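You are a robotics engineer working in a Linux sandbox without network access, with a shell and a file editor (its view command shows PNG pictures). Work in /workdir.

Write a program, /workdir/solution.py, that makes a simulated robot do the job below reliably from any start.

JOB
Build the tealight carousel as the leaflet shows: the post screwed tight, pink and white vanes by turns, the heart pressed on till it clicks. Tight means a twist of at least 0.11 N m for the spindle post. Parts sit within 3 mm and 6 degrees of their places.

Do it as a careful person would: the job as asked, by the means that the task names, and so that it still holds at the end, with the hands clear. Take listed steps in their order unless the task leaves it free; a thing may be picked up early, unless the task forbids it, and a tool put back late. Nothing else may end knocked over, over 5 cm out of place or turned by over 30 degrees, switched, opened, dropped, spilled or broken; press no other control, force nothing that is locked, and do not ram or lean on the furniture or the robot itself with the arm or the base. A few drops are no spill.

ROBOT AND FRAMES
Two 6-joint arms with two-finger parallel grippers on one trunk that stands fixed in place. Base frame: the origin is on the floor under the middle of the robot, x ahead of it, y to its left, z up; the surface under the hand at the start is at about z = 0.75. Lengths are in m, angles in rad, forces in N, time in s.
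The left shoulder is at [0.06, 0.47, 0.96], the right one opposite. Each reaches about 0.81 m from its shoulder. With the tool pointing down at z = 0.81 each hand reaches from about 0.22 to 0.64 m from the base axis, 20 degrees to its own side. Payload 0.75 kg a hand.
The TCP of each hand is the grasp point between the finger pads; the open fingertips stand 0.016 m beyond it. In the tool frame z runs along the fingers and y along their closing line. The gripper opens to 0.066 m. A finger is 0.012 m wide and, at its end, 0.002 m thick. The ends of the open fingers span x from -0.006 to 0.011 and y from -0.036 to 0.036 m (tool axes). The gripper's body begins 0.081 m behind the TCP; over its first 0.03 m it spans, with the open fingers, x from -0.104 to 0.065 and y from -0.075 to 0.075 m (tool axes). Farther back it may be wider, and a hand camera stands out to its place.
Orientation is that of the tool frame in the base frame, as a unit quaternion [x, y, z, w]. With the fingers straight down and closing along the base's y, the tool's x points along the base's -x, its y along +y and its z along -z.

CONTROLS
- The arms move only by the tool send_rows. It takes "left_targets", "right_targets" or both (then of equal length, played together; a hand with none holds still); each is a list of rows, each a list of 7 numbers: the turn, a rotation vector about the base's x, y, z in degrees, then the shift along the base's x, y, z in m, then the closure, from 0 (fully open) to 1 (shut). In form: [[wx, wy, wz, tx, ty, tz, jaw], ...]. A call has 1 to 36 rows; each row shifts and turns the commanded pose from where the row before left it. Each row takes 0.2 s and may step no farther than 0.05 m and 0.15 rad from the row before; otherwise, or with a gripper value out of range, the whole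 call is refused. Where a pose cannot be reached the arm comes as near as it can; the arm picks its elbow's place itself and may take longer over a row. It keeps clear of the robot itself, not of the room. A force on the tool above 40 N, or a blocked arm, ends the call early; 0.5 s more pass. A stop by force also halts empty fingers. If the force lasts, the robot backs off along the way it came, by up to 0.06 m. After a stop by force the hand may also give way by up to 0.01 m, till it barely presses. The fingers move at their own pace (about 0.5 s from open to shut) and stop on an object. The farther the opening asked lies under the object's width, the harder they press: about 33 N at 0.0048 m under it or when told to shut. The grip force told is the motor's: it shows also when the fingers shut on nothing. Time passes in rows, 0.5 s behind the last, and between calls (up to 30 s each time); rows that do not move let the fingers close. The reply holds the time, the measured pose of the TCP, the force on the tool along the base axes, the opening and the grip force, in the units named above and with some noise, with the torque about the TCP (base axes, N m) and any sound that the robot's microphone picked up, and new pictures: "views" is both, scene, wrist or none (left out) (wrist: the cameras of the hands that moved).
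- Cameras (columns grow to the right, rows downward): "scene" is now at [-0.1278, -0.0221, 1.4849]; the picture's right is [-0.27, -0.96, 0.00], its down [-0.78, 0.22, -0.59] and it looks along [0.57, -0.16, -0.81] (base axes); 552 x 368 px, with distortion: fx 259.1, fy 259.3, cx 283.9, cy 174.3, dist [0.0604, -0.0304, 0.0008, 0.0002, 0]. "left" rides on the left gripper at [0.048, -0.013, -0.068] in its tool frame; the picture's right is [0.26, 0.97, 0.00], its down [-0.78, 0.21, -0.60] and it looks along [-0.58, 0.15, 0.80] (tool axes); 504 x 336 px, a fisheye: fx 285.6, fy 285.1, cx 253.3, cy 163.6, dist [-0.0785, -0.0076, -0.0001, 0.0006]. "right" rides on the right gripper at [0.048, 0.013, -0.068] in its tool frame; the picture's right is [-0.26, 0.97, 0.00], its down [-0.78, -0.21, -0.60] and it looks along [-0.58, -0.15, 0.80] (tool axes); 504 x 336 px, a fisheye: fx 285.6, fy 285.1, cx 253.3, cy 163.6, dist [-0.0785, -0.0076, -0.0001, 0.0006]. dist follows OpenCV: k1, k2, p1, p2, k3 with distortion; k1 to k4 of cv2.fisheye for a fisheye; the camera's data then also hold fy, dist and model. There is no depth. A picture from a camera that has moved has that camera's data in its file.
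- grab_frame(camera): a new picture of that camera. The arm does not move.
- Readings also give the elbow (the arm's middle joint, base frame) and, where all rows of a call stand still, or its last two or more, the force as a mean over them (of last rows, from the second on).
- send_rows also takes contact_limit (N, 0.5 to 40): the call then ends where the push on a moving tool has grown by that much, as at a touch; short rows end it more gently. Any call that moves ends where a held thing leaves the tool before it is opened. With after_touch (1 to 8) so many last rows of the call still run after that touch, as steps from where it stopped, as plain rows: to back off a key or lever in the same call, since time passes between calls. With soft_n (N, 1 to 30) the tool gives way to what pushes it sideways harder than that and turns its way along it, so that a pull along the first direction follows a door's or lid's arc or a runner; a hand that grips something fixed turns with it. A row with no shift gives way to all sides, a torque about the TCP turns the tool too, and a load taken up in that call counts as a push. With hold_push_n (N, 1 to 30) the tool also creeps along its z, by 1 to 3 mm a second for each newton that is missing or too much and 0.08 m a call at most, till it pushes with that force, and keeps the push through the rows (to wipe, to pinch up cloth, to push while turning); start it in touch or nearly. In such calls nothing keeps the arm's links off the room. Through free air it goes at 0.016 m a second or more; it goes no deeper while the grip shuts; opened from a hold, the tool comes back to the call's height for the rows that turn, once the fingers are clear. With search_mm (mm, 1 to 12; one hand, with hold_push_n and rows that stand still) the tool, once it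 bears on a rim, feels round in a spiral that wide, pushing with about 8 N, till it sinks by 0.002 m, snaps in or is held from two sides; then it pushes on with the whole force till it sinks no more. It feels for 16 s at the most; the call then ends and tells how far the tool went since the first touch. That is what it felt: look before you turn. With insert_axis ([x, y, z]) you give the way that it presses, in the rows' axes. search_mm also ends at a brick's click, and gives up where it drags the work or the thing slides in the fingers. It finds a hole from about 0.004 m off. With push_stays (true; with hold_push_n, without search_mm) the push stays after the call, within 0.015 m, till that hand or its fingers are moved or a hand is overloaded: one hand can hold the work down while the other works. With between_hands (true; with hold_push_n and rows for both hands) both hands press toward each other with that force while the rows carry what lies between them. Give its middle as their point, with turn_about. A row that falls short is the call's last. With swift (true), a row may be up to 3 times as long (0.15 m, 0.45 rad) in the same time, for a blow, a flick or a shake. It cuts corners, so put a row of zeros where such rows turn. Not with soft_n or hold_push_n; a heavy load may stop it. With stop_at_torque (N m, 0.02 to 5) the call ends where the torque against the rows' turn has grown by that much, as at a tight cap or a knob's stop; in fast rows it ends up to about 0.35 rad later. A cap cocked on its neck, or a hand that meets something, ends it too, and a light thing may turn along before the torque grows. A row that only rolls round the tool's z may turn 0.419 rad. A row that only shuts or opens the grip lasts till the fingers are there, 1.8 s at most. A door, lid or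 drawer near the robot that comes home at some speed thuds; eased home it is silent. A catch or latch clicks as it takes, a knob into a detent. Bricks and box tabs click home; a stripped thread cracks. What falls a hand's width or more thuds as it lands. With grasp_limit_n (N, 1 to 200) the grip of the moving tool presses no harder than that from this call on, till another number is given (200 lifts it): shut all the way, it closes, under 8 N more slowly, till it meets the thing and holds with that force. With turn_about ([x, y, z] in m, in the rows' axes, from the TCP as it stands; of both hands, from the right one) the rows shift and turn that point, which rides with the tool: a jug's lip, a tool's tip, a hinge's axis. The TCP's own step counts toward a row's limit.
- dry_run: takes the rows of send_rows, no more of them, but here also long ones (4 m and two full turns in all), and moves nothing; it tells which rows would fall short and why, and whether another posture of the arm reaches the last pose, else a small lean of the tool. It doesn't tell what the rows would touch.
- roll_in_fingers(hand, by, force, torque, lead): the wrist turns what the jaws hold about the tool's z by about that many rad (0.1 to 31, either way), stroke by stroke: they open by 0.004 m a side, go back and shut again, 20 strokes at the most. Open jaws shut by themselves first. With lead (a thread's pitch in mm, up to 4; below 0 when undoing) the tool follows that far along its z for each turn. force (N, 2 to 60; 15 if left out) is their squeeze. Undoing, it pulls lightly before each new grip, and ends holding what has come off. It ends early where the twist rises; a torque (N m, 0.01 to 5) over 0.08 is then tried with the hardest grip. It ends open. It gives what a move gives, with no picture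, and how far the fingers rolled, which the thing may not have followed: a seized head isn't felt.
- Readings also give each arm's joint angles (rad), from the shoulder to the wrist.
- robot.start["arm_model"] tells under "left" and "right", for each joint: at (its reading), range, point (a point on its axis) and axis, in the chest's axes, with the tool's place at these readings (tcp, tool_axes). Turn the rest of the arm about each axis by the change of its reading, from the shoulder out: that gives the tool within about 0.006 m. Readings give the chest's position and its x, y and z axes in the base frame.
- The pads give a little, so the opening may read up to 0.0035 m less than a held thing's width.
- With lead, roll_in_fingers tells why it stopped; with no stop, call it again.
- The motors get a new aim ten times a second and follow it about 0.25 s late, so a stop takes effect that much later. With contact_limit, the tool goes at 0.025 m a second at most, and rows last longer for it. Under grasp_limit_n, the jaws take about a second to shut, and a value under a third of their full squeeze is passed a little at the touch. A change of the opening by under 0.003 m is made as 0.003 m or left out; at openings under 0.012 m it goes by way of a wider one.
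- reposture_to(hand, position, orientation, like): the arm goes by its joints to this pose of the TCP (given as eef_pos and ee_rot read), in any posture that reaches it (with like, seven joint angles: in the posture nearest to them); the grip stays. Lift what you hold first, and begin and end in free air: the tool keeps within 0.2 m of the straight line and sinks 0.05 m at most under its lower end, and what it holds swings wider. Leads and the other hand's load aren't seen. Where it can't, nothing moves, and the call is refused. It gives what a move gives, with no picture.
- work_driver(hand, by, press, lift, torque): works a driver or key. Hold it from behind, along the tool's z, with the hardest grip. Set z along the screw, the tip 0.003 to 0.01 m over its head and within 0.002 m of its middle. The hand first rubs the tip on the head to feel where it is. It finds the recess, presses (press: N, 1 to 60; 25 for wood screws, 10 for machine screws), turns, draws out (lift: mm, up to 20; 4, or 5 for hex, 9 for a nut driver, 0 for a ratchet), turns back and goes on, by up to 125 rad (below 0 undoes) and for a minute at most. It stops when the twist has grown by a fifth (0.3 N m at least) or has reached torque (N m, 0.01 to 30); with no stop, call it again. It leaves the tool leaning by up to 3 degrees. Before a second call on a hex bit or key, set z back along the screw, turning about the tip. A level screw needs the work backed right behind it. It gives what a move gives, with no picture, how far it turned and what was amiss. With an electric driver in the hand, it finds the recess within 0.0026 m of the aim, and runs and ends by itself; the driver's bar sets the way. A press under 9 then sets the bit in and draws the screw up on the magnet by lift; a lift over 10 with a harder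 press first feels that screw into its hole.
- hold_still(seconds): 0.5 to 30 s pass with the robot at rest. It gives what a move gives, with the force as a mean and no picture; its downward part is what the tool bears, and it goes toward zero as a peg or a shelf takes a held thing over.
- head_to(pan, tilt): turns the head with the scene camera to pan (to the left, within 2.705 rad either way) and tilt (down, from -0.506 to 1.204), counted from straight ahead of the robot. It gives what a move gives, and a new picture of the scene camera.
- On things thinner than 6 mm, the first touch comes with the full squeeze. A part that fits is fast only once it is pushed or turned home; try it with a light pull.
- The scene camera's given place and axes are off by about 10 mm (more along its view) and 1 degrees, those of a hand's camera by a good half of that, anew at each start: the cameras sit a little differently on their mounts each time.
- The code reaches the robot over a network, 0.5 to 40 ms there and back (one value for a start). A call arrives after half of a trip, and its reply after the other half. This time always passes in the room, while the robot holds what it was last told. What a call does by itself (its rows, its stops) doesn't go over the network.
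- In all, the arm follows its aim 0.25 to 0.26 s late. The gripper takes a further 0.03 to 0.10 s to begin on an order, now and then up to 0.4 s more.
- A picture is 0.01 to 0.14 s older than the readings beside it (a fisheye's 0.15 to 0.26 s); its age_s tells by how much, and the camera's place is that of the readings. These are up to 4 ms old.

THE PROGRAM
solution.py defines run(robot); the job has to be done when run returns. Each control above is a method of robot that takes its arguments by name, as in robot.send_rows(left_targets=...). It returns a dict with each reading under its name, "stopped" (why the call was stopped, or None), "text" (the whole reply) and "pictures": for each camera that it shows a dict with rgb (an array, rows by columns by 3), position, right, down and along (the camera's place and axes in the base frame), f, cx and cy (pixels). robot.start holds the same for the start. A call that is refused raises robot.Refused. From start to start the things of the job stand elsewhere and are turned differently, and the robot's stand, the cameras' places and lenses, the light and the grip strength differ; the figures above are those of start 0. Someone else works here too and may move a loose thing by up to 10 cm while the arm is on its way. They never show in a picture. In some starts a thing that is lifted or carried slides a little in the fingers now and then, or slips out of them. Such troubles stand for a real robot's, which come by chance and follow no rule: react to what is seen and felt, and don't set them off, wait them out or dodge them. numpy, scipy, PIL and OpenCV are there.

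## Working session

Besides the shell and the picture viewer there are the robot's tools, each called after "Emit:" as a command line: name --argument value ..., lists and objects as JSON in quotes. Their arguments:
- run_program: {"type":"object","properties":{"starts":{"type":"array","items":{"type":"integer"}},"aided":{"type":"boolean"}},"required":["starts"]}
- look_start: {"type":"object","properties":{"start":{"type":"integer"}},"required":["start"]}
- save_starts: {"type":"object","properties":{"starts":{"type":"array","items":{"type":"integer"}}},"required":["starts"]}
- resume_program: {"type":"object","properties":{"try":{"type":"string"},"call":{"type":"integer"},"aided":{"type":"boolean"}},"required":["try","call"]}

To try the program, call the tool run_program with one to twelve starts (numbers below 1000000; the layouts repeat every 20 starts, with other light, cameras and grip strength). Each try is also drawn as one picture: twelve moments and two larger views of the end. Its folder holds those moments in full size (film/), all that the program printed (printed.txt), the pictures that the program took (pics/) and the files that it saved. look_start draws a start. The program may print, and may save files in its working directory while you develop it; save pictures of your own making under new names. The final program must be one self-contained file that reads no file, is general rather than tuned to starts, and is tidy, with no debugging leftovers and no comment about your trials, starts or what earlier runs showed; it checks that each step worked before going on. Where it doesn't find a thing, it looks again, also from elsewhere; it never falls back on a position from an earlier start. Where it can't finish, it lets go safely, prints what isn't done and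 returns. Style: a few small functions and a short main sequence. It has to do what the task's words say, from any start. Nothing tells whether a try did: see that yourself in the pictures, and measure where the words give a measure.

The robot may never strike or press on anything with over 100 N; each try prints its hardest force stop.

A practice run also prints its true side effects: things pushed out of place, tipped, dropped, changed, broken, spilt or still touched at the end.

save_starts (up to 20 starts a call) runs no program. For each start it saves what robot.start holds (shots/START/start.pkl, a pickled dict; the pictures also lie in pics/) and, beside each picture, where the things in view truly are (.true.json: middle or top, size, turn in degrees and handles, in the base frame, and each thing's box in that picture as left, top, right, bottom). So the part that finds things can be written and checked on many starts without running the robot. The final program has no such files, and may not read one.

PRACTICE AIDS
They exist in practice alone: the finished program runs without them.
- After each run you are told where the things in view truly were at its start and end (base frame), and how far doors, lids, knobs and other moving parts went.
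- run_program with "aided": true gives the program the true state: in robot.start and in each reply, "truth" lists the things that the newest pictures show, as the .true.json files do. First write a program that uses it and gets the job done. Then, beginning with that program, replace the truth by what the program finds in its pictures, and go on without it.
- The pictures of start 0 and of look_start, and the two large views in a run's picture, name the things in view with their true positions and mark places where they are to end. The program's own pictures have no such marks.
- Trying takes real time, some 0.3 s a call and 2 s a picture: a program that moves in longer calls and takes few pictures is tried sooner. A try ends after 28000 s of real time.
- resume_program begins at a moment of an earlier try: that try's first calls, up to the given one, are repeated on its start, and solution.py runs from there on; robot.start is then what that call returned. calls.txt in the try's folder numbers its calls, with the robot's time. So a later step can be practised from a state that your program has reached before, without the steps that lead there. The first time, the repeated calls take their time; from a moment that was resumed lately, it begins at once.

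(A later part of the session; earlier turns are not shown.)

Emit:
run_program --starts '[145,146,147,148,149,150,151,152,153,154,155,156]'

```text
start 145: the program ran to its end; ended at 3014 s after 1284 calls; force stops 0; side effects: none; picture: runs/051_start145/film.png
truly, at the start (base frame, m): pink tealight middle [0.339, 0.154, 0.77], turned 87.0 degrees; pink tealight middle [0.35, 0.08, 0.77], turned -90.0 degrees; pink tealight middle [0.317, 0.015, 0.77], turned -30.0 degrees; pink tealight middle [0.309, -0.126, 0.77], turned -156.0 degrees; rotor hub middle [0.57, -0.294, 0.768], turned -153.0 degrees; pink vane middle [0.537, -0.124, 0.77], turned -5.0 degrees; white vane middle [0.437, 0.179, 0.77], turned 8.0 degrees; pink vane middle [0.456, 0.267, 0.78], turned 0.0 degrees; white vane middle [0.456, -0.197, 0.78], turned 0.0 degrees; pink vane middle [0.375, -0.263, 0.77], turned -112.0 degrees; white vane middle [0.558, 0.322, 0.77], turned -165.0 degrees; spindle post middle [0.58, 0.185, 0.828], turned -90.0 degrees; heart finial middle [0.467, -0.107, 0.767], turned -94.0 degrees; carousel kit board middle [0.47, 0.035, 0.764], turned -90.0 degrees; carousel plinth middle [0.49, 0.035, 0.775], turned -90.0 degrees
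truly, at the end (base frame, m): pink tealight middle [0.452, -0.002, 0.786], turned 135.0 degrees; pink tealight middle [0.528, 0.074, 0.786], turned -47.0 degrees; pink tealight middle [0.451, 0.074, 0.786], turned -33.0 degrees; pink tealight middle [0.528, -0.002, 0.786], turned -109.0 degrees; rotor hub middle [0.57, -0.294, 0.768], turned -153.0 degrees; pink vane middle [0.537, -0.124, 0.77], turned -5.0 degrees; white vane middle [0.362, 0.366, 0.766], turned 156.0 degrees; pink vane middle [0.456, 0.267, 0.78], turned 0.0 degrees; white vane middle [0.456, -0.197, 0.78], turned 0.0 degrees; pink vane middle [0.375, -0.263, 0.77], turned -112.0 degrees; white vane middle [0.558, 0.322, 0.77], turned -164.0 degrees; spindle post middle [0.49, 0.036, 0.849], turned -96.0 degrees; heart finial middle [0.467, -0.107, 0.767], turned -94.0 degrees
Trouble with the hub on the spindle: a hub is missing
Trouble with the hub on the spindle: a hub is missing
Trouble with the hub on the spindle: a hub is missing
Trouble with the hub on the spindle: a hub is missing
Trouble with the hub on the spindle: a hub is missing
Trouble with the hub on the spindle: a hub is missing
Trouble with the hub on the spindle: a hub is missing
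Trouble with the hub on the spindle: a hub is missing
Not done: the hub on the spindle; room under the rotor; a pink vane in the hub; a pink vane in the hub; a pink vane in the hub; a white vane in the hub; a white vane in the hub; a white vane in the hub; the heart pressed on

start 146: the program ran to its end; ended at 2343 s after 1110 calls; force stops 0; side effects: none; picture: runs/051_start146/film.png
truly, at the start (base frame, m): pink tealight middle [0.36, 0.165, 0.77], turned -49.0 degrees; pink tealight middle [0.33, 0.075, 0.77], turned 123.0 degrees; pink tealight middle [0.329, 0.008, 0.77], turned 30.0 degrees; pink tealight middle [0.359, -0.069, 0.77], turned 23.0 degrees; rotor hub middle [0.58, -0.301, 0.768], turned -13.0 degrees; pink vane middle [0.47, -0.103, 0.77], turned -172.0 degrees; white vane middle [0.402, 0.233, 0.77], turned 8.0 degrees; pink vane middle [0.551, 0.309, 0.77], turned 85.0 degrees; white vane middle [0.456, -0.197, 0.78], turned 0.0 degrees; pink vane middle [0.481, -0.291, 0.77], turned 86.0 degrees; white vane middle [0.468, 0.36, 0.77], turned -48.0 degrees; spindle post middle [0.58, 0.185, 0.828], turned -90.0 degrees; heart finial middle [0.623, 0.11, 0.767], turned 38.0 degrees; carousel plinth middle [0.49, 0.035, 0.775], turned -90.0 degrees; carousel kit board middle [0.47, 0.035, 0.764], turned -90.0 degrees
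truly, at the end (base frame, m): pink tealight middle [0.528, 0.074, 0.786], turned -92.0 degrees; pink tealight middle [0.452, -0.001, 0.786], turned 121.0 degrees; pink tealight middle [0.452, 0.075, 0.786], turned 34.0 degrees; pink tealight middle [0.527, -0.003, 0.786], turned 63.0 degrees; rotor hub middle [0.49, 0.036, 0.887], turned 29.0 degrees; pink vane middle [0.539, 0.007, 0.895], turned -31.0 degrees; white vane middle [0.441, 0.065, 0.897], turned 149.0 degrees; pink vane middle [0.491, 0.093, 0.896], turned 89.0 degrees; white vane middle [0.54, 0.064, 0.896], turned 30.0 degrees; pink vane middle [0.44, 0.008, 0.896], turned -151.0 degrees; white vane middle [0.489, -0.021, 0.896], turned -91.0 degrees; spindle post middle [0.49, 0.036, 0.849], turned -103.0 degrees; heart finial middle [0.49, 0.036, 0.923], turned 91.0 degrees
Trouble with the heart pressed on: the right arm was stopped in row 5 (right hand): the held thing left the tool; the commanded pose is now the measured one
Trouble with the heart pressed on: the heart is not where it should be
The carousel is built.

start 147: the program ran to its end; ended at 1858 s after 877 calls; force stops 0; side effects: none; picture: runs/051_start147/film.png
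truly, at the start (base frame, m): pink tealight middle [0.418, 0.132, 0.77], turned -114.0 degrees; pink tealight middle [0.416, 0.004, 0.77], turned -76.0 degrees; pink tealight middle [0.394, -0.097, 0.77], turned 113.0 degrees; pink tealight middle [0.415, -0.176, 0.77], turned -60.0 degrees; rotor hub middle [0.64, -0.189, 0.768], turned -146.0 degrees; pink vane middle [0.506, -0.185, 0.78], turned 0.0 degrees; white vane middle [0.501, 0.108, 0.77], turned -173.0 degrees; pink vane middle [0.506, 0.217, 0.78], turned 0.0 degrees; white vane middle [0.506, -0.247, 0.78], turned 0.0 degrees; pink vane middle [0.546, -0.368, 0.764], turned -114.0 degrees; white vane middle [0.555, 0.342, 0.764], turned 117.0 degrees; spindle post middle [0.63, 0.135, 0.828], turned -90.0 degrees; heart finial middle [0.425, -0.264, 0.767], turned 114.0 degrees; carousel kit board middle [0.52, -0.015, 0.764], turned -90.0 degrees; carousel plinth middle [0.54, -0.015, 0.775], turned -90.0 degrees
truly, at the end (base frame, m): pink tealight middle [0.502, 0.024, 0.786], turned -167.0 degrees; pink tealight middle [0.578, 0.022, 0.786], turned -93.0 degrees; pink tealight middle [0.499, -0.052, 0.786], turned 146.0 degrees; pink tealight middle [0.575, -0.054, 0.786], turned 19.0 degrees; rotor hub middle [0.538, -0.015, 0.887], turned 132.0 degrees; pink vane middle [0.577, -0.058, 0.896], turned -47.0 degrees; white vane middle [0.521, -0.07, 0.895], turned -108.0 degrees; pink vane middle [0.556, 0.039, 0.897], turned 72.0 degrees; white vane middle [0.594, -0.003, 0.897], turned 12.0 degrees; pink vane middle [0.483, -0.028, 0.895], turned -168.0 degrees; white vane middle [0.5, 0.027, 0.896], turned 133.0 degrees; spindle post middle [0.539, -0.015, 0.849], turned -124.0 degrees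; heart finial middle [0.539, -0.015, 0.923], turned 86.0 degrees
The carousel is built.

start 148: the program ran to its end; ended at 2001 s after 934 calls; force stops 0; side effects: none; picture: runs/051_start148/film.png
truly, at the start (base frame, m): pink tealight middle [0.411, 0.025, 0.77], turned -55.0 degrees; pink tealight middle [0.337, 0.002, 0.767], turned 177.0 degrees; pink tealight middle [0.334, -0.085, 0.766], turned -61.0 degrees; pink tealight middle [0.377, -0.198, 0.77], turned -168.0 degrees; rotor hub middle [0.695, -0.372, 0.767], turned -113.0 degrees; pink vane middle [0.506, -0.235, 0.78], turned 0.0 degrees; white vane middle [0.55, 0.126, 0.77], turned -35.0 degrees; pink vane middle [0.567, 0.192, 0.77], turned -172.0 degrees; white vane middle [0.581, -0.306, 0.766], turned -95.0 degrees; pink vane middle [0.458, -0.389, 0.766], turned -161.0 degrees; white vane middle [0.565, 0.299, 0.763], turned 32.0 degrees; spindle post middle [0.63, 0.085, 0.828], turned -90.0 degrees; heart finial middle [0.563, -0.187, 0.767], turned 84.0 degrees; carousel plinth middle [0.54, -0.065, 0.775], turned -90.0 degrees; carousel kit board middle [0.52, -0.065, 0.764], turned -90.0 degrees
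truly, at the end (base frame, m): pink tealight middle [0.503, -0.025, 0.786], turned -57.0 degrees; pink tealight middle [0.58, -0.102, 0.786], turned 76.0 degrees; pink tealight middle [0.503, -0.102, 0.786], turned -148.0 degrees; pink tealight middle [0.579, -0.026, 0.786], turned 108.0 degrees; rotor hub middle [0.541, -0.064, 0.887], turned -152.0 degrees; pink vane middle [0.538, -0.121, 0.895], turned -92.0 degrees; white vane middle [0.589, -0.095, 0.896], turned -32.0 degrees; pink vane middle [0.493, -0.034, 0.896], turned 147.0 degrees; white vane middle [0.544, -0.007, 0.897], turned 87.0 degrees; pink vane middle [0.592, -0.038, 0.897], turned 28.0 degrees; white vane middle [0.491, -0.091, 0.895], turned -153.0 degrees; spindle post middle [0.541, -0.064, 0.849], turned -112.0 degrees; heart finial middle [0.541, -0.064, 0.923], turned 89.0 degrees
The carousel is built.

start 149: the program ran to its end; ended at 2331 s after 1046 calls; force stops 0; side effects: none; picture: runs/051_start149/film.png
truly, at the start (base frame, m): pink tealight middle [0.368, 0.193, 0.77], turned -169.0 degrees; pink tealight middle [0.35, 0.13, 0.77], turned -90.0 degrees; pink tealight middle [0.338, 0.013, 0.77], turned 79.0 degrees; pink tealight middle [0.317, -0.067, 0.77], turned -89.0 degrees; rotor hub middle [0.544, -0.065, 0.768], turned -9.0 degrees; pink vane middle [0.456, -0.085, 0.78], turned 0.0 degrees; white vane middle [0.456, 0.255, 0.78], turned 0.0 degrees; pink vane middle [0.455, 0.333, 0.766], turned -43.0 degrees; white vane middle [0.456, -0.147, 0.78], turned 0.0 degrees; pink vane middle [0.404, -0.219, 0.775], turned -34.0 degrees; white vane middle [0.483, 0.48, 0.761], turned -32.0 degrees; spindle post middle [0.58, 0.235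, 0.828], turned -90.0 degrees; heart finial middle [0.599, -0.249, 0.767], turned 25.0 degrees; carousel plinth middle [0.49, 0.085, 0.775], turned -90.0 degrees; carousel kit board middle [0.47, 0.085, 0.764], turned -90.0 degrees
truly, at the end (base frame, m): pink tealight middle [0.454, 0.048, 0.786], turned -152.0 degrees; pink tealight middle [0.529, 0.123, 0.786], turned -66.0 degrees; pink tealight middle [0.454, 0.123, 0.786], turned 97.0 degrees; pink tealight middle [0.529, 0.047, 0.786], turned -74.0 degrees; rotor hub middle [0.491, 0.086, 0.887], turned -38.0 degrees; pink vane middle [0.438, 0.064, 0.895], turned -158.0 degrees; white vane middle [0.483, 0.029, 0.896], turned -98.0 degrees; pink vane middle [0.536, 0.05, 0.897], turned -38.0 degrees; white vane middle [0.543, 0.109, 0.898], turned 25.0 degrees; pink vane middle [0.498, 0.142, 0.896], turned 83.0 degrees; white vane middle [0.446, 0.121, 0.895], turned 142.0 degrees; spindle post middle [0.491, 0.086, 0.849], turned -116.0 degrees; heart finial middle [0.491, 0.086, 0.923], turned 87.0 degrees
Trouble with a tealight in its ring: the left arm was stopped in row 1 (left hand): the held thing left the tool; the commanded pose is now the measured one
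The carousel is built.

start 150: the program ran to its end; ended at 1869 s after 864 calls; force stops 0; side effects: none; picture: runs/051_start150/film.png
truly, at the start (base frame, m): pink tealight middle [0.349, 0.154, 0.77], turned -52.0 degrees; pink tealight middle [0.35, 0.08, 0.77], turned -90.0 degrees; pink tealight middle [0.356, -0.038, 0.77], turned -54.0 degrees; pink tealight middle [0.321, -0.147, 0.77], turned 171.0 degrees; rotor hub middle [0.576, -0.125, 0.768], turned -57.0 degrees; pink vane middle [0.456, -0.135, 0.78], turned 0.0 degrees; white vane middle [0.456, 0.205, 0.78], turned 0.0 degrees; pink vane middle [0.456, 0.267, 0.78], turned 0.0 degrees; white vane middle [0.446, -0.287, 0.77], turned -114.0 degrees; pink vane middle [0.549, -0.321, 0.77], turned 162.0 degrees; white vane middle [0.508, 0.35, 0.77], turned 74.0 degrees; spindle post middle [0.58, 0.185, 0.828], turned -90.0 degrees; heart finial middle [0.622, -0.197, 0.767], turned -69.0 degrees; carousel plinth middle [0.49, 0.035, 0.775], turned -90.0 degrees; carousel kit board middle [0.47, 0.035, 0.764], turned -90.0 degrees
truly, at the end (base frame, m): pink tealight middle [0.453, -0.002, 0.786], turned -2.0 degrees; pink tealight middle [0.453, 0.074, 0.786], turned -75.0 degrees; pink tealight middle [0.53, 0.072, 0.786], turned -29.0 degrees; pink tealight middle [0.529, -0.004, 0.786], turned -163.0 degrees; rotor hub middle [0.491, 0.035, 0.887], turned -75.0 degrees; pink vane middle [0.506, -0.02, 0.897], turned -75.0 degrees; white vane middle [0.546, 0.02, 0.897], turned -15.0 degrees; pink vane middle [0.436, 0.051, 0.895], turned 165.0 degrees; white vane middle [0.45, -0.003, 0.897], turned -138.0 degrees; pink vane middle [0.532, 0.076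, 0.896], turned 45.0 degrees; white vane middle [0.477, 0.091, 0.895], turned 105.0 degrees; spindle post middle [0.491, 0.035, 0.849], turned -97.0 degrees; heart finial middle [0.491, 0.035, 0.923], turned 90.0 degrees
The carousel is built.

start 151: the program ran to its end; ended at 2266 s after 1054 calls; force stops 0; side effects: none; picture: runs/051_start151/film.png
truly, at the start (base frame, m): pink tealight middle [0.287, 0.051, 0.767], turned 155.0 degrees; pink tealight middle [0.35, 0.03, 0.77], turned -90.0 degrees; pink tealight middle [0.313, -0.038, 0.77], turned 101.0 degrees; pink tealight middle [0.334, -0.222, 0.77], turned 84.0 degrees; rotor hub middle [0.552, -0.179, 0.768], turned -40.0 degrees; pink vane middle [0.427, -0.131, 0.77], turned 19.0 degrees; white vane middle [0.465, 0.125, 0.77], turned -149.0 degrees; pink vane middle [0.456, 0.217, 0.78], turned 0.0 degrees; white vane middle [0.421, -0.266, 0.778], turned -26.0 degrees; pink vane middle [0.396, -0.359, 0.77], turned 42.0 degrees; white vane middle [0.4, 0.306, 0.77], turned 179.0 degrees; spindle post middle [0.58, 0.135, 0.828], turned -90.0 degrees; heart finial middle [0.528, -0.287, 0.767], turned 28.0 degrees; carousel plinth middle [0.49, -0.015, 0.775], turned -90.0 degrees; carousel kit board middle [0.47, -0.015, 0.764], turned -90.0 degrees
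truly, at the end (base frame, m): pink tealight middle [0.529, -0.051, 0.786], turned 59.0 degrees; pink tealight middle [0.453, -0.052, 0.786], turned -102.0 degrees; pink tealight middle [0.452, 0.024, 0.786], turned 124.0 degrees; pink tealight middle [0.529, 0.024, 0.786], turned -4.0 degrees; rotor hub middle [0.491, -0.014, 0.887], turned -110.0 degrees; pink vane middle [0.434, -0.024, 0.895], turned -170.0 degrees; white vane middle [0.471, -0.068, 0.895], turned -110.0 degrees; pink vane middle [0.509, 0.04, 0.897], turned 70.0 degrees; white vane middle [0.454, 0.03, 0.896], turned 130.0 degrees; pink vane middle [0.527, -0.058, 0.896], turned -50.0 degrees; white vane middle [0.547, -0.004, 0.897], turned 10.0 degrees; spindle post middle [0.491, -0.014, 0.849], turned -102.0 degrees; heart finial middle [0.491, -0.014, 0.923], turned 87.0 degrees
Trouble with a white vane in the hub: the white vane is not where it should be
The carousel is built.

start 152: the program ran to its end; ended at 1985 s after 894 calls; force stops 0; side effects: none; picture: runs/051_start152/film.png
truly, at the start (base frame, m): pink tealight middle [0.336, 0.075, 0.77], turned 42.0 degrees; pink tealight middle [0.319, -0.02, 0.77], turned 57.0 degrees; pink tealight middle [0.294, -0.163, 0.769], turned 141.0 degrees; pink tealight middle [0.361, -0.254, 0.77], turned -69.0 degrees; rotor hub middle [0.552, -0.22, 0.768], turned 172.0 degrees; pink vane middle [0.456, -0.235, 0.78], turned 0.0 degrees; white vane middle [0.479, 0.078, 0.77], turned -81.0 degrees; pink vane middle [0.456, 0.167, 0.78], turned 0.0 degrees; white vane middle [0.502, -0.298, 0.77], turned -4.0 degrees; pink vane middle [0.444, -0.438, 0.764], turned -17.0 degrees; white vane middle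 [0.467, 0.257, 0.77], turned 66.0 degrees; spindle post middle [0.58, 0.085, 0.828], turned -90.0 degrees; heart finial middle [0.349, -0.35, 0.767], turned 167.0 degrees; carousel kit board middle [0.47, -0.065, 0.764], turned -90.0 degrees; carousel plinth middle [0.49, -0.065, 0.775], turned -90.0 degrees; carousel leaflet middle [0.761, -0.062, 0.883], turned -92.0 degrees
truly, at the end (base frame, m): pink tealight middle [0.453, -0.102, 0.786], turned 11.0 degrees; pink tealight middle [0.454, -0.027, 0.786], turned 58.0 degrees; pink tealight middle [0.529, -0.103, 0.786], turned 5.0 degrees; pink tealight middle [0.53, -0.027, 0.786], turned -144.0 degrees; rotor hub middle [0.491, -0.065, 0.887], turned 67.0 degrees; pink vane middle [0.514, -0.013, 0.897], turned 67.0 degrees; white vane middle [0.457, -0.019, 0.896], turned 127.0 degrees; pink vane middle [0.435, -0.072, 0.895], turned -173.0 degrees; white vane middle [0.548, -0.058, 0.897], turned 7.0 degrees; pink vane middle [0.526, -0.111, 0.896], turned -53.0 degrees; white vane middle [0.469, -0.118, 0.895], turned -113.0 degrees; spindle post middle [0.492, -0.065, 0.849], turned -123.0 degrees; heart finial middle [0.492, -0.065, 0.923], turned 92.0 degrees
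The carousel is built.

start 153: the program ran to its end; ended at 2165 s after 1011 calls; force stops 0; side effects: none; picture: runs/051_start153/film.png
truly, at the start (base frame, m): pink tealight middle [0.34, 0.119, 0.767], turned -4.0 degrees; pink tealight middle [0.376, 0.036, 0.77], turned -68.0 degrees; pink tealight middle [0.334, -0.059, 0.766], turned -124.0 degrees; pink tealight middle [0.337, -0.198, 0.767], turned 155.0 degrees; rotor hub middle [0.598, -0.374, 0.768], turned -53.0 degrees; pink vane middle [0.506, -0.185, 0.78], turned 0.0 degrees; white vane middle [0.493, 0.129, 0.766], turned 4.0 degrees; pink vane middle [0.409, 0.197, 0.77], turned -164.0 degrees; white vane middle [0.409, -0.225, 0.77], turned 105.0 degrees; pink vane middle [0.417, -0.332, 0.77], turned 115.0 degrees; white vane middle [0.561, 0.259, 0.77], turned -91.0 degrees; spindle post middle [0.63, 0.135, 0.828], turned -90.0 degrees; heart finial middle [0.577, -0.28, 0.767], turned -13.0 degrees; carousel kit board middle [0.52, -0.015, 0.764], turned -90.0 degrees; carousel plinth middle [0.54, -0.015, 0.775], turned -90.0 degrees
truly, at the end (base frame, m): pink tealight middle [0.578, -0.054, 0.786], turned -85.0 degrees; pink tealight middle [0.503, -0.053, 0.786], turned -67.0 degrees; pink tealight middle [0.503, 0.023, 0.786], turned -65.0 degrees; pink tealight middle [0.579, 0.023, 0.786], turned 108.0 degrees; rotor hub middle [0.541, -0.015, 0.887], turned 94.0 degrees; pink vane middle [0.588, 0.017, 0.897], turned 34.0 degrees; white vane middle [0.537, 0.042, 0.897], turned 94.0 degrees; pink vane middle [0.489, 0.009, 0.896], turned 154.0 degrees; white vane middle [0.493, -0.047, 0.895], turned -146.0 degrees; pink vane middle [0.545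, -0.072, 0.896], turned -86.0 degrees; white vane middle [0.592, -0.04, 0.897], turned -26.0 degrees; spindle post middle [0.541, -0.015, 0.849], turned -113.0 degrees; heart finial middle [0.541, -0.015, 0.923], turned 90.0 degrees
Trouble with a tealight in its ring: the tealight is not where it should be
The carousel is built.

start 154: the program ran to its end; ended at 2044 s after 954 calls; force stops 0; side effects: none; picture: runs/051_start154/film.png
truly, at the start (base frame, m): pink tealight middle [0.35, 0.12, 0.77], turned -90.0 degrees; pink tealight middle [0.29, 0.08, 0.767], turned -172.0 degrees; pink tealight middle [0.292, -0.074, 0.768], turned 50.0 degrees; pink tealight middle [0.381, -0.145, 0.77], turned 83.0 degrees; rotor hub middle [0.636, -0.33, 0.768], turned -70.0 degrees; pink vane middle [0.479, -0.131, 0.77], turned 1.0 degrees; white vane middle [0.515, 0.137, 0.77], turned 73.0 degrees; pink vane middle [0.456, 0.217, 0.78], turned 0.0 degrees; white vane middle [0.507, -0.249, 0.766], turned -24.0 degrees; pink vane middle [0.477, -0.337, 0.766], turned 93.0 degrees; white vane middle [0.554, 0.295, 0.77], turned -23.0 degrees; spindle post middle [0.58, 0.135, 0.828], turned -90.0 degrees; heart finial middle [0.624, -0.156, 0.767], turned -35.0 degrees; carousel plinth middle [0.49, -0.015, 0.775], turned -90.0 degrees; carousel kit board middle [0.47, -0.015, 0.764], turned -90.0 degrees
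truly, at the end (base frame, m): pink tealight middle [0.529, 0.023, 0.786], turned -128.0 degrees; pink tealight middle [0.452, -0.052, 0.786], turned 121.0 degrees; pink tealight middle [0.453, 0.024, 0.786], turned 110.0 degrees; pink tealight middle [0.528, -0.053, 0.786], turned 21.0 degrees; rotor hub middle [0.491, -0.015, 0.887], turned 84.0 degrees; pink vane middle [0.536, -0.049, 0.896], turned -36.0 degrees; white vane middle [0.485, -0.072, 0.895], turned -96.0 degrees; pink vane middle [0.438, -0.039, 0.895], turned -156.0 degrees; white vane middle [0.543, 0.008, 0.897], turned 24.0 degrees; pink vane middle [0.497, 0.041, 0.897], turned 84.0 degrees; white vane middle [0.444, 0.018, 0.896], turned 144.0 degrees; spindle post middle [0.491, -0.015, 0.849], turned -112.0 degrees; heart finial middle [0.491, -0.015, 0.923], turned 90.0 degrees
The carousel is built.

start 155: the program ran to its end; ended at 1899 s after 868 calls; force stops 0; side effects: none; picture: runs/051_start155/film.png
truly, at the start (base frame, m): pink tealight middle [0.4, 0.17, 0.77], turned -90.0 degrees; pink tealight middle [0.381, 0.068, 0.77], turned 126.0 degrees; pink tealight middle [0.398, -0.04, 0.77], turned 174.0 degrees; pink tealight middle [0.336, -0.086, 0.766], turned -18.0 degrees; rotor hub middle [0.63, -0.115, 0.768], turned -90.0 degrees; pink vane middle [0.506, -0.135, 0.78], turned 0.0 degrees; white vane middle [0.506, 0.205, 0.78], turned 0.0 degrees; pink vane middle [0.506, 0.267, 0.78], turned 0.0 degrees; white vane middle [0.506, -0.197, 0.78], turned 0.0 degrees; pink vane middle [0.551, -0.272, 0.77], turned 55.0 degrees; white vane middle [0.591, 0.345, 0.77], turned -119.0 degrees; spindle post middle [0.63, 0.185, 0.828],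 turned -90.0 degrees; heart finial middle [0.396, -0.149, 0.767], turned -60.0 degrees; carousel kit board middle [0.52, 0.035, 0.764], turned -90.0 degrees; carousel plinth middle [0.54, 0.035, 0.775], turned -90.0 degrees
truly, at the end (base frame, m): pink tealight middle [0.578, 0.074, 0.786], turned -3.0 degrees; pink tealight middle [0.503, -0.002, 0.786], turned 154.0 degrees; pink tealight middle [0.502, 0.074, 0.786], turned -178.0 degrees; rotor hub middle [0.54, 0.036, 0.887], turned -152.0 degrees; pink vane middle [0.589, 0.006, 0.897], turned -32.0 degrees; white vane middle [0.539, -0.021, 0.897], turned -92.0 degrees; pink vane middle [0.542, 0.093, 0.895], turned 88.0 degrees; white vane middle [0.492, 0.067, 0.895], turned 148.0 degrees; pink vane middle [0.49, 0.009, 0.896], turned -152.0 degrees; white vane middle [0.591, 0.063, 0.896], turned 28.0 degrees; spindle post middle [0.541, 0.036, 0.849], turned -117.0 degrees; heart finial middle [0.541, 0.036, 0.923], turned 90.0 degrees
The carousel is built.

start 156: the program ran to its end; ended at 2175 s after 985 calls; force stops 0; side effects: none; picture: runs/051_start156/film.png
truly, at the start (base frame, m): pink tealight middle [0.323, 0.235, 0.77], turned -117.0 degrees; pink tealight middle [0.32, 0.162, 0.77], turned -49.0 degrees; pink tealight middle [0.324, 0.012, 0.77], turned 56.0 degrees; pink tealight middle [0.291, -0.066, 0.768], turned -62.0 degrees; rotor hub middle [0.62, -0.245, 0.768], turned -134.0 degrees; pink vane middle [0.456, -0.085, 0.78], turned 0.0 degrees; white vane middle [0.456, 0.255, 0.78], turned 0.0 degrees; pink vane middle [0.456, 0.317, 0.78], turned 0.0 degrees; white vane middle [0.456, -0.147, 0.78], turned 0.0 degrees; pink vane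 middle [0.363, -0.18, 0.77], turned 87.0 degrees; white vane middle [0.54, 0.391, 0.77], turned 108.0 degrees; spindle post middle [0.58, 0.235, 0.828], turned -90.0 degrees; heart finial middle [0.603, 0.121, 0.767], turned 30.0 degrees; carousel kit board middle [0.47, 0.085, 0.764], turned -90.0 degrees; carousel plinth middle [0.49, 0.085, 0.775], turned -90.0 degrees
truly, at the end (base frame, m): pink tealight middle [0.453, 0.049, 0.786], turned -58.0 degrees; pink tealight middle [0.528, 0.125, 0.786], turned -69.0 degrees; pink tealight middle [0.453, 0.125, 0.786], turned 80.0 degrees; pink tealight middle [0.529, 0.049, 0.786], turned 23.0 degrees; rotor hub middle [0.491, 0.087, 0.887], turned -96.0 degrees; pink vane middle [0.496, 0.144, 0.896], turned 85.0 degrees; white vane middle [0.485, 0.03, 0.896], turned -96.0 degrees; pink vane middle [0.439, 0.063, 0.895], turned -156.0 degrees; white vane middle [0.444, 0.12, 0.895], turned 144.0 degrees; pink vane middle [0.537, 0.054, 0.897], turned -36.0 degrees; white vane middle [0.543, 0.11, 0.897], turned 24.0 degrees; spindle post middle [0.491, 0.087, 0.849], turned -141.0 degrees; heart finial middle [0.491, 0.087, 0.923], turned 87.0 degrees
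The carousel is built.
```

```bash
cd /workdir; cmp solution.py /tmp/solution_051.py && echo same; ls runs/ | tail -15; ls runs/051_start155 runs/051_start145 | head -60; cat runs/051_start145/printed.txt | tail -30; cat dev/rep2.py
```

```text
same
049_start143
049_start144
050_start144
051_start145
051_start146
051_start147
051_start148
051_start149
051_start150
051_start151
051_start152
051_start153
051_start154
051_start155
051_start156
runs/051_start145:
calls.txt
film
film.png
pics
printed.txt
solution.py

runs/051_start155:
calls.txt
film
film.png
pics
printed.txt
solution.py
Trouble with the hub on the spindle: a hub is missing
Trouble with the hub on the spindle: a hub is missing
Trouble with the hub on the spindle: a hub is missing
Trouble with the hub on the spindle: a hub is missing
Trouble with the hub on the spindle: a hub is missing
Trouble with the hub on the spindle: a hub is missing
Trouble with the hub on the spindle: a hub is missing
Trouble with the hub on the spindle: a hub is missing
Not done: the hub on the spindle; room under the rotor; a pink vane in the hub; a pink vane in the hub; a pink vane in the hub; a white vane in the hub; a white vane in the hub; a white vane in the hub; the heart pressed on
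"""replays surveys from the saved pictures of any run"""
exec(open('/workdir/dev/wrap.py').read())
import sys
note=lambda *a:0; checkpoint=lambda *a:0; show=lambda *a:0
_c=restore(None,'/workdir/runs/042_start86/ck_41.pkl'); MOUNT={h:a.calibration.mount for h,a in _c.arms.items()}
def pic(f): return dict(json.load(open(f[:-3]+'json')),rgb=cv2.imread(f)[...,::-1].copy())
def files(d): return sorted([f for f in glob.glob(d+'/pics/*t.png')],key=lambda f:(int(os.path.basename(f).split('_')[0]),f))
def begin(d):
    class R:
        def head_to(s,**k): return dict(pictures=dict(scene=pic(d+'/pics/001_scene.png')))
        start=dict(pictures={h:pic(d+'/pics/000_%s.png'%h) for h in SHOULDERS})
    def read(self,reply):
        self.gap=OPEN; self.reading=camera_of(reply['pictures'][self.side])@inverse(MOUNT[self.side]); self.q=joints(self.side,self.reading)
    Arm.read=read
    return Cell(R())
def feed(cell,f):
    side='left' if 'left' in os.path.basename(f) else 'right'; arm=cell.arms[side]; p=pic(f); q=arm.q
    arm.read(dict(pictures={side:p})); arm.calibration.forget(np.linalg.norm(arm.q-q)); o=cell.other(arm); o.q=o.calibration.joints(parked(o))
    v=cell.register(arm,p); v.side=side; v.file=f; v.raw=p['rgb'].astype(np.float32); return v
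def first_survey(d):
    cell=begin(d); F=files(d)[2:]; L=[]; 
    for side in ('left','right'):
        k=0
        while F and side in os.path.basename(F[0]) and k<9: L.append(F.pop(0)); k+=1
    return cell,[feed(cell,f) for f in L]
```

```bash
cd /workdir; ls runs/051_start155/film runs/051_start145/film; ls runs/051_start145/pics | grep png | head -40; ls runs/051_start155/pics | grep png | tail -5; grep -n "def find_parts" -A60 solution.py | head -150; grep -n "^def \|^class " solution.py | tr '\n' ' '
```

```text
runs/051_start145/film:
00_0s.png
01_50s.png
02_164s.png
03_272s.png
04_426s.png
05_654s.png
06_1007s.png
07_1242s.png
08_1531s.png
09_1897s.png
10_2592s.png
11_3014s.png

runs/051_start155/film:
00_0s.png
01_46s.png
02_118s.png
03_186s.png
04_287s.png
05_447s.png
06_628s.png
07_826s.png
08_1025s.png
09_1265s.png
10_1560s.png
11_1899s.png
000_left.png
000_right.png
000_scene.png
001_scene.png
006_left.png
009_left.png
012_left.png
014_left.png
017_left.png
019_left.png
022_left.png
024_left.png
027_left.png
032_right.png
035_right.png
038_right.png
040_right.png
043_right.png
045_right.png
048_right.png
050_right.png
053_right.png
058_left.png
061_left.png
063_left.png
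066_left.png
068_left.png
071_left.png
073_left.png
076_left.png
078_left.png
083_right.png
086_right.png
088_right.png
091_right.png
093_right.png
095_right.png
098_right.png
1000_left.png
1002_left.png
915_right.png
922_left.png
922_right.png
929_left.png
929_right.png
887:def find_parts(views, known, fallen):
888-    """The parts that the pictures show and that the known ones still lack: the clear ones at once, then the best of the rest.
889-
890-    Where something may have fallen, they are also looked for on what is built.
891-    """
892-    def lacking(kind):
893-        return kind.count - sum(part.kind.name == kind.name for part in parts)
894-
895-    def admit(options, slack):
896-        for merit, kind, found in sorted(options, key=lambda option: -option[0]):
897-            new = Part(KINDS[kind.name], found.pose)
898-            buried = np.linalg.norm((new.middle - known[0].middle)[:2]) < 75 * MM and new.middle[2] < 18 * MM
899-            doubled = any(np.linalg.norm(new.middle - part.middle) < 24 * MM for part in parts)
900-            if merit > 0 and found.support > kind.sure - slack and lacking(kind) and not buried and not doubled:
901-                parts.append(new)
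902-
903-    def taken(kind, spot):
904-        ways = [place(p.pose, p.shape.points) - spot for p in parts if p.kind.name == kind.name]
905-        return any(np.linalg.norm(way * [1, 1, 0.4], axis=1).min() < 0.012 for way in ways)
906-
907-    parts, unclear = list(known), []
908-    for raised in (False, True)[:1 + fallen]:
909-        for kind in filter(lacking, KINDS.values()):
910-            if raised and kind.shape is TEALIGHT:
911-                admit(in_rings(views, known[0]), 0.0)
912-                kind = kind._replace(shape=WAX, colour="rosy", sure=0.54)
913-            for spot in seeds(views, kind, known, raised):
914-                if lacking(kind) and not taken(kind, spot):
915-                    options = examine(views, kind, spot)
916-                    admit(options, 0.0)
917-                    unclear += options
918-    admit(unclear, 0.12)
919-    return parts[len(known):]
920-
921-
922-# ---------------------------------------------------------------- the work cell (origin: on the board under the plinth)
923-
924-WORKING_RANGE = np.array([[-85, -90, 25, -125, 13, -162], [85, 78, 150, 125, 120, 162]])
925-
926-
927-def strain(q, slack=0):
928-    """How awkward a posture is; infinite where it lies more than slack outside the arm's working range."""
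929-    _, _, elbow, twist, pitch, roll = np.moveaxis(q, -1, 0)
930-    works = np.all((q > WORKING_RANGE[0] - slack) & (q < WORKING_RANGE[1] + slack), -1)
931-    cost = 3 * ramp(-elbow, -50, -25) ** 2 + 3 * ramp(-pitch, -30, -13) ** 2 + (twist / 90) ** 2 + (roll / 160) ** 4
932-    return np.where(works, cost, np.inf)
933-
934-
935-def viewpoint(target, rotation, distance):
936-    """The tool pose from which the hand's camera sees the target just beyond the fingertips."""
937-    return pose(target) @ rotation @ shift(*-(np.array([0.048, 0, -0.068]) + distance * unit(np.array([-0.42, 0, 0.9]))))
938-
939-
940-def parked(arm):
941-    sign = np.sign(arm.shoulder[1])
942-    return pose(arm.shoulder * [1, 1, 0] + [0.26, -0.02 * sign, 0.25]) @ aim(-5 * sign, 0)
943-
944-
945-def find_board(view, guess, doubt):
946-    """The pose near guess that puts the teal board and the gap of its plinth where the picture has them."""
947-    grid = np.mgrid[-232:193:14, -420:421:14].reshape(2, -1).T
23:class Trouble(Exception): 29:def pose(position=(0, 0, 0), rotation=None): 37:def shift(x=0.0, y=0.0, z=0.0): 41:def turn(axis, degrees): 49:def inverse(a): 53:def place(a, points): 58:def nudged(a, step): 63:def search(score, guess, doubt, rounds=7, count=200): 75:def difference(a, b): 80:def unit(v): 84:def heading(v): 88:def angle(u, v): 92:def wrap(degrees, period=360.0): 96:def ramp(x, low, high): 102:def circle(radius, sides=32, phase=0.0): 107:def box(x0, x1, y0, y1): 111:class Piece: 167:class Shape: 196:def clearance(a, a_pose, b, b_pose, enough): 210:def vane_shape(colour): 217:def hand_shape(gap_mm): 266:def white_balance(picture): 275:def colour_maps(rgb): 297:def sample(image, pixels): 302:class View: 340:def find_edges(view, shape, at, seen, reach): 378:def fit(views, shape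, guess, doubt, reaches=(8, 5, 3, 2), screens=()): 406:def coverage(views, shape, poses): 418:def spread(mm, degrees): 423:def camera_of(picture): 439:def aim(azimuth, tilt, roll=0.0): 444:def forward(side, q): 449:def joints(side, tool): 463:def weight_on(q): 471:class Calibration: 531:def sag(q): 536:def best_shift(cost): 545:class Arm: 717:def pinches(point, width, frames, leans, fits=True, rolls=(0,)): 723:def about(start, step): 727:def lying(roll, pitch=0): 757:def around(rotations, step): 774:def grounded(shape, at): 779:def seeds(views, kind, known, raised): 805:def wax_shows(views, at): 813:def as_fallen(views, kind, at): 822:def weigh(views, kind, guess): 830:def best_views(views, spot): 835:def in_rings(views, plinth): 842:def examine(views, kind, spot): 861:class Part: 887:def find_parts(views, known, fallen): 927:def strain(q, slack=0): 935:def viewpoint(target, rotation, distance): 940:def parked(arm): 945:def find_board(view, guess, doubt): 955:class Cell: 1088:def rolled(degrees): 1093:def on_plinth(cell, part): 1097:def resting_places(cell, part): 1112:def hold_costs(poses, arm, grasp, gap, floor): 1122:def graspable(cell, ignoring, at, arm, grasp, gap, margin, rotor): 1130:def covered(cell, part): 1136:def plan(cell, part, goals, fitting=True): 1170:def easiest(costs, final, carries=4): 1192:def sight(cell, views, part, *doubts, or_at=()): 1208:def insist(cell, views, part, *doubts): 1213:def watch(cell, arm, spot, across, nearest=0.16, tilts=(10, 22, 34, 46), elsewhere=False): 1232:def close_in(part, arm, grasp, tool): 1246:def take_hold(cell, part, carry): 1263:def pick(cell, part, carry): 1269:def back_off(arm): 1274:def let_go(part, on=None): 1280:def lay_down(cell, part, at): 1296:def find_again(cell, arm, part): 1309:def way_out(cell, part): 1316:def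 free_up(cell, part): 1328:def ways_to_shove(cell, part): 1349:def shove(cell, part): 1371:def prepare(cell, name, goals): 1392:def measure(cell, arm, part, base, goal): 1408:def align(cell, part, base, goal, within): 1424:def hover(cell, part, base, goal, depth): 1433:def lower(part, goal, tries): 1442:def bear_down(part, forces, done): 1452:def insert(cell, part, base, goal, depth): 1479:def seated(cell, arm, part, base, goal, within=1.6): 1486:def leave(cell, part, base, goal, within=1.6): 1493:def push_home(cell, part, base, goal): 1511:def vacant(base, seats, parts): 1515:def engage(cell, name, base, seats, depth, choose=None): 1528:def fallen_in(cell, name, seats): 1541:def seat_tealight(cell): 1561:def stand_post(cell): 1567:def arc(arm, centre, hold, start, end): 1573:def window(arm, centre, hold, widest=60): 1583:def stroke(cell, arm, post, start, end, force, look=False): 1600:def screw_post(cell): 1625:def set_hub(cell): 1636:def spin(cell, hub, degrees): 1662:def find_rotor(cell, views, hub): 1670:def vane_seats(cell, centre): 1675:def present(cell, hub, holes, seat): 1693:def fit_vane(cell, name): 1703:def heart_seats(cell, centre): 1707:def press_heart(cell): 1723:def make_room(cell): 1735:def put_aside(cell, part): 1747:def free_hands(cell): 1767:def find_plinth(cell, views): 1777:def take_stock(cell): 1808:def attempt(cell, name, step): 1824:def withdraw(cell): 1834:def run(robot): 
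```

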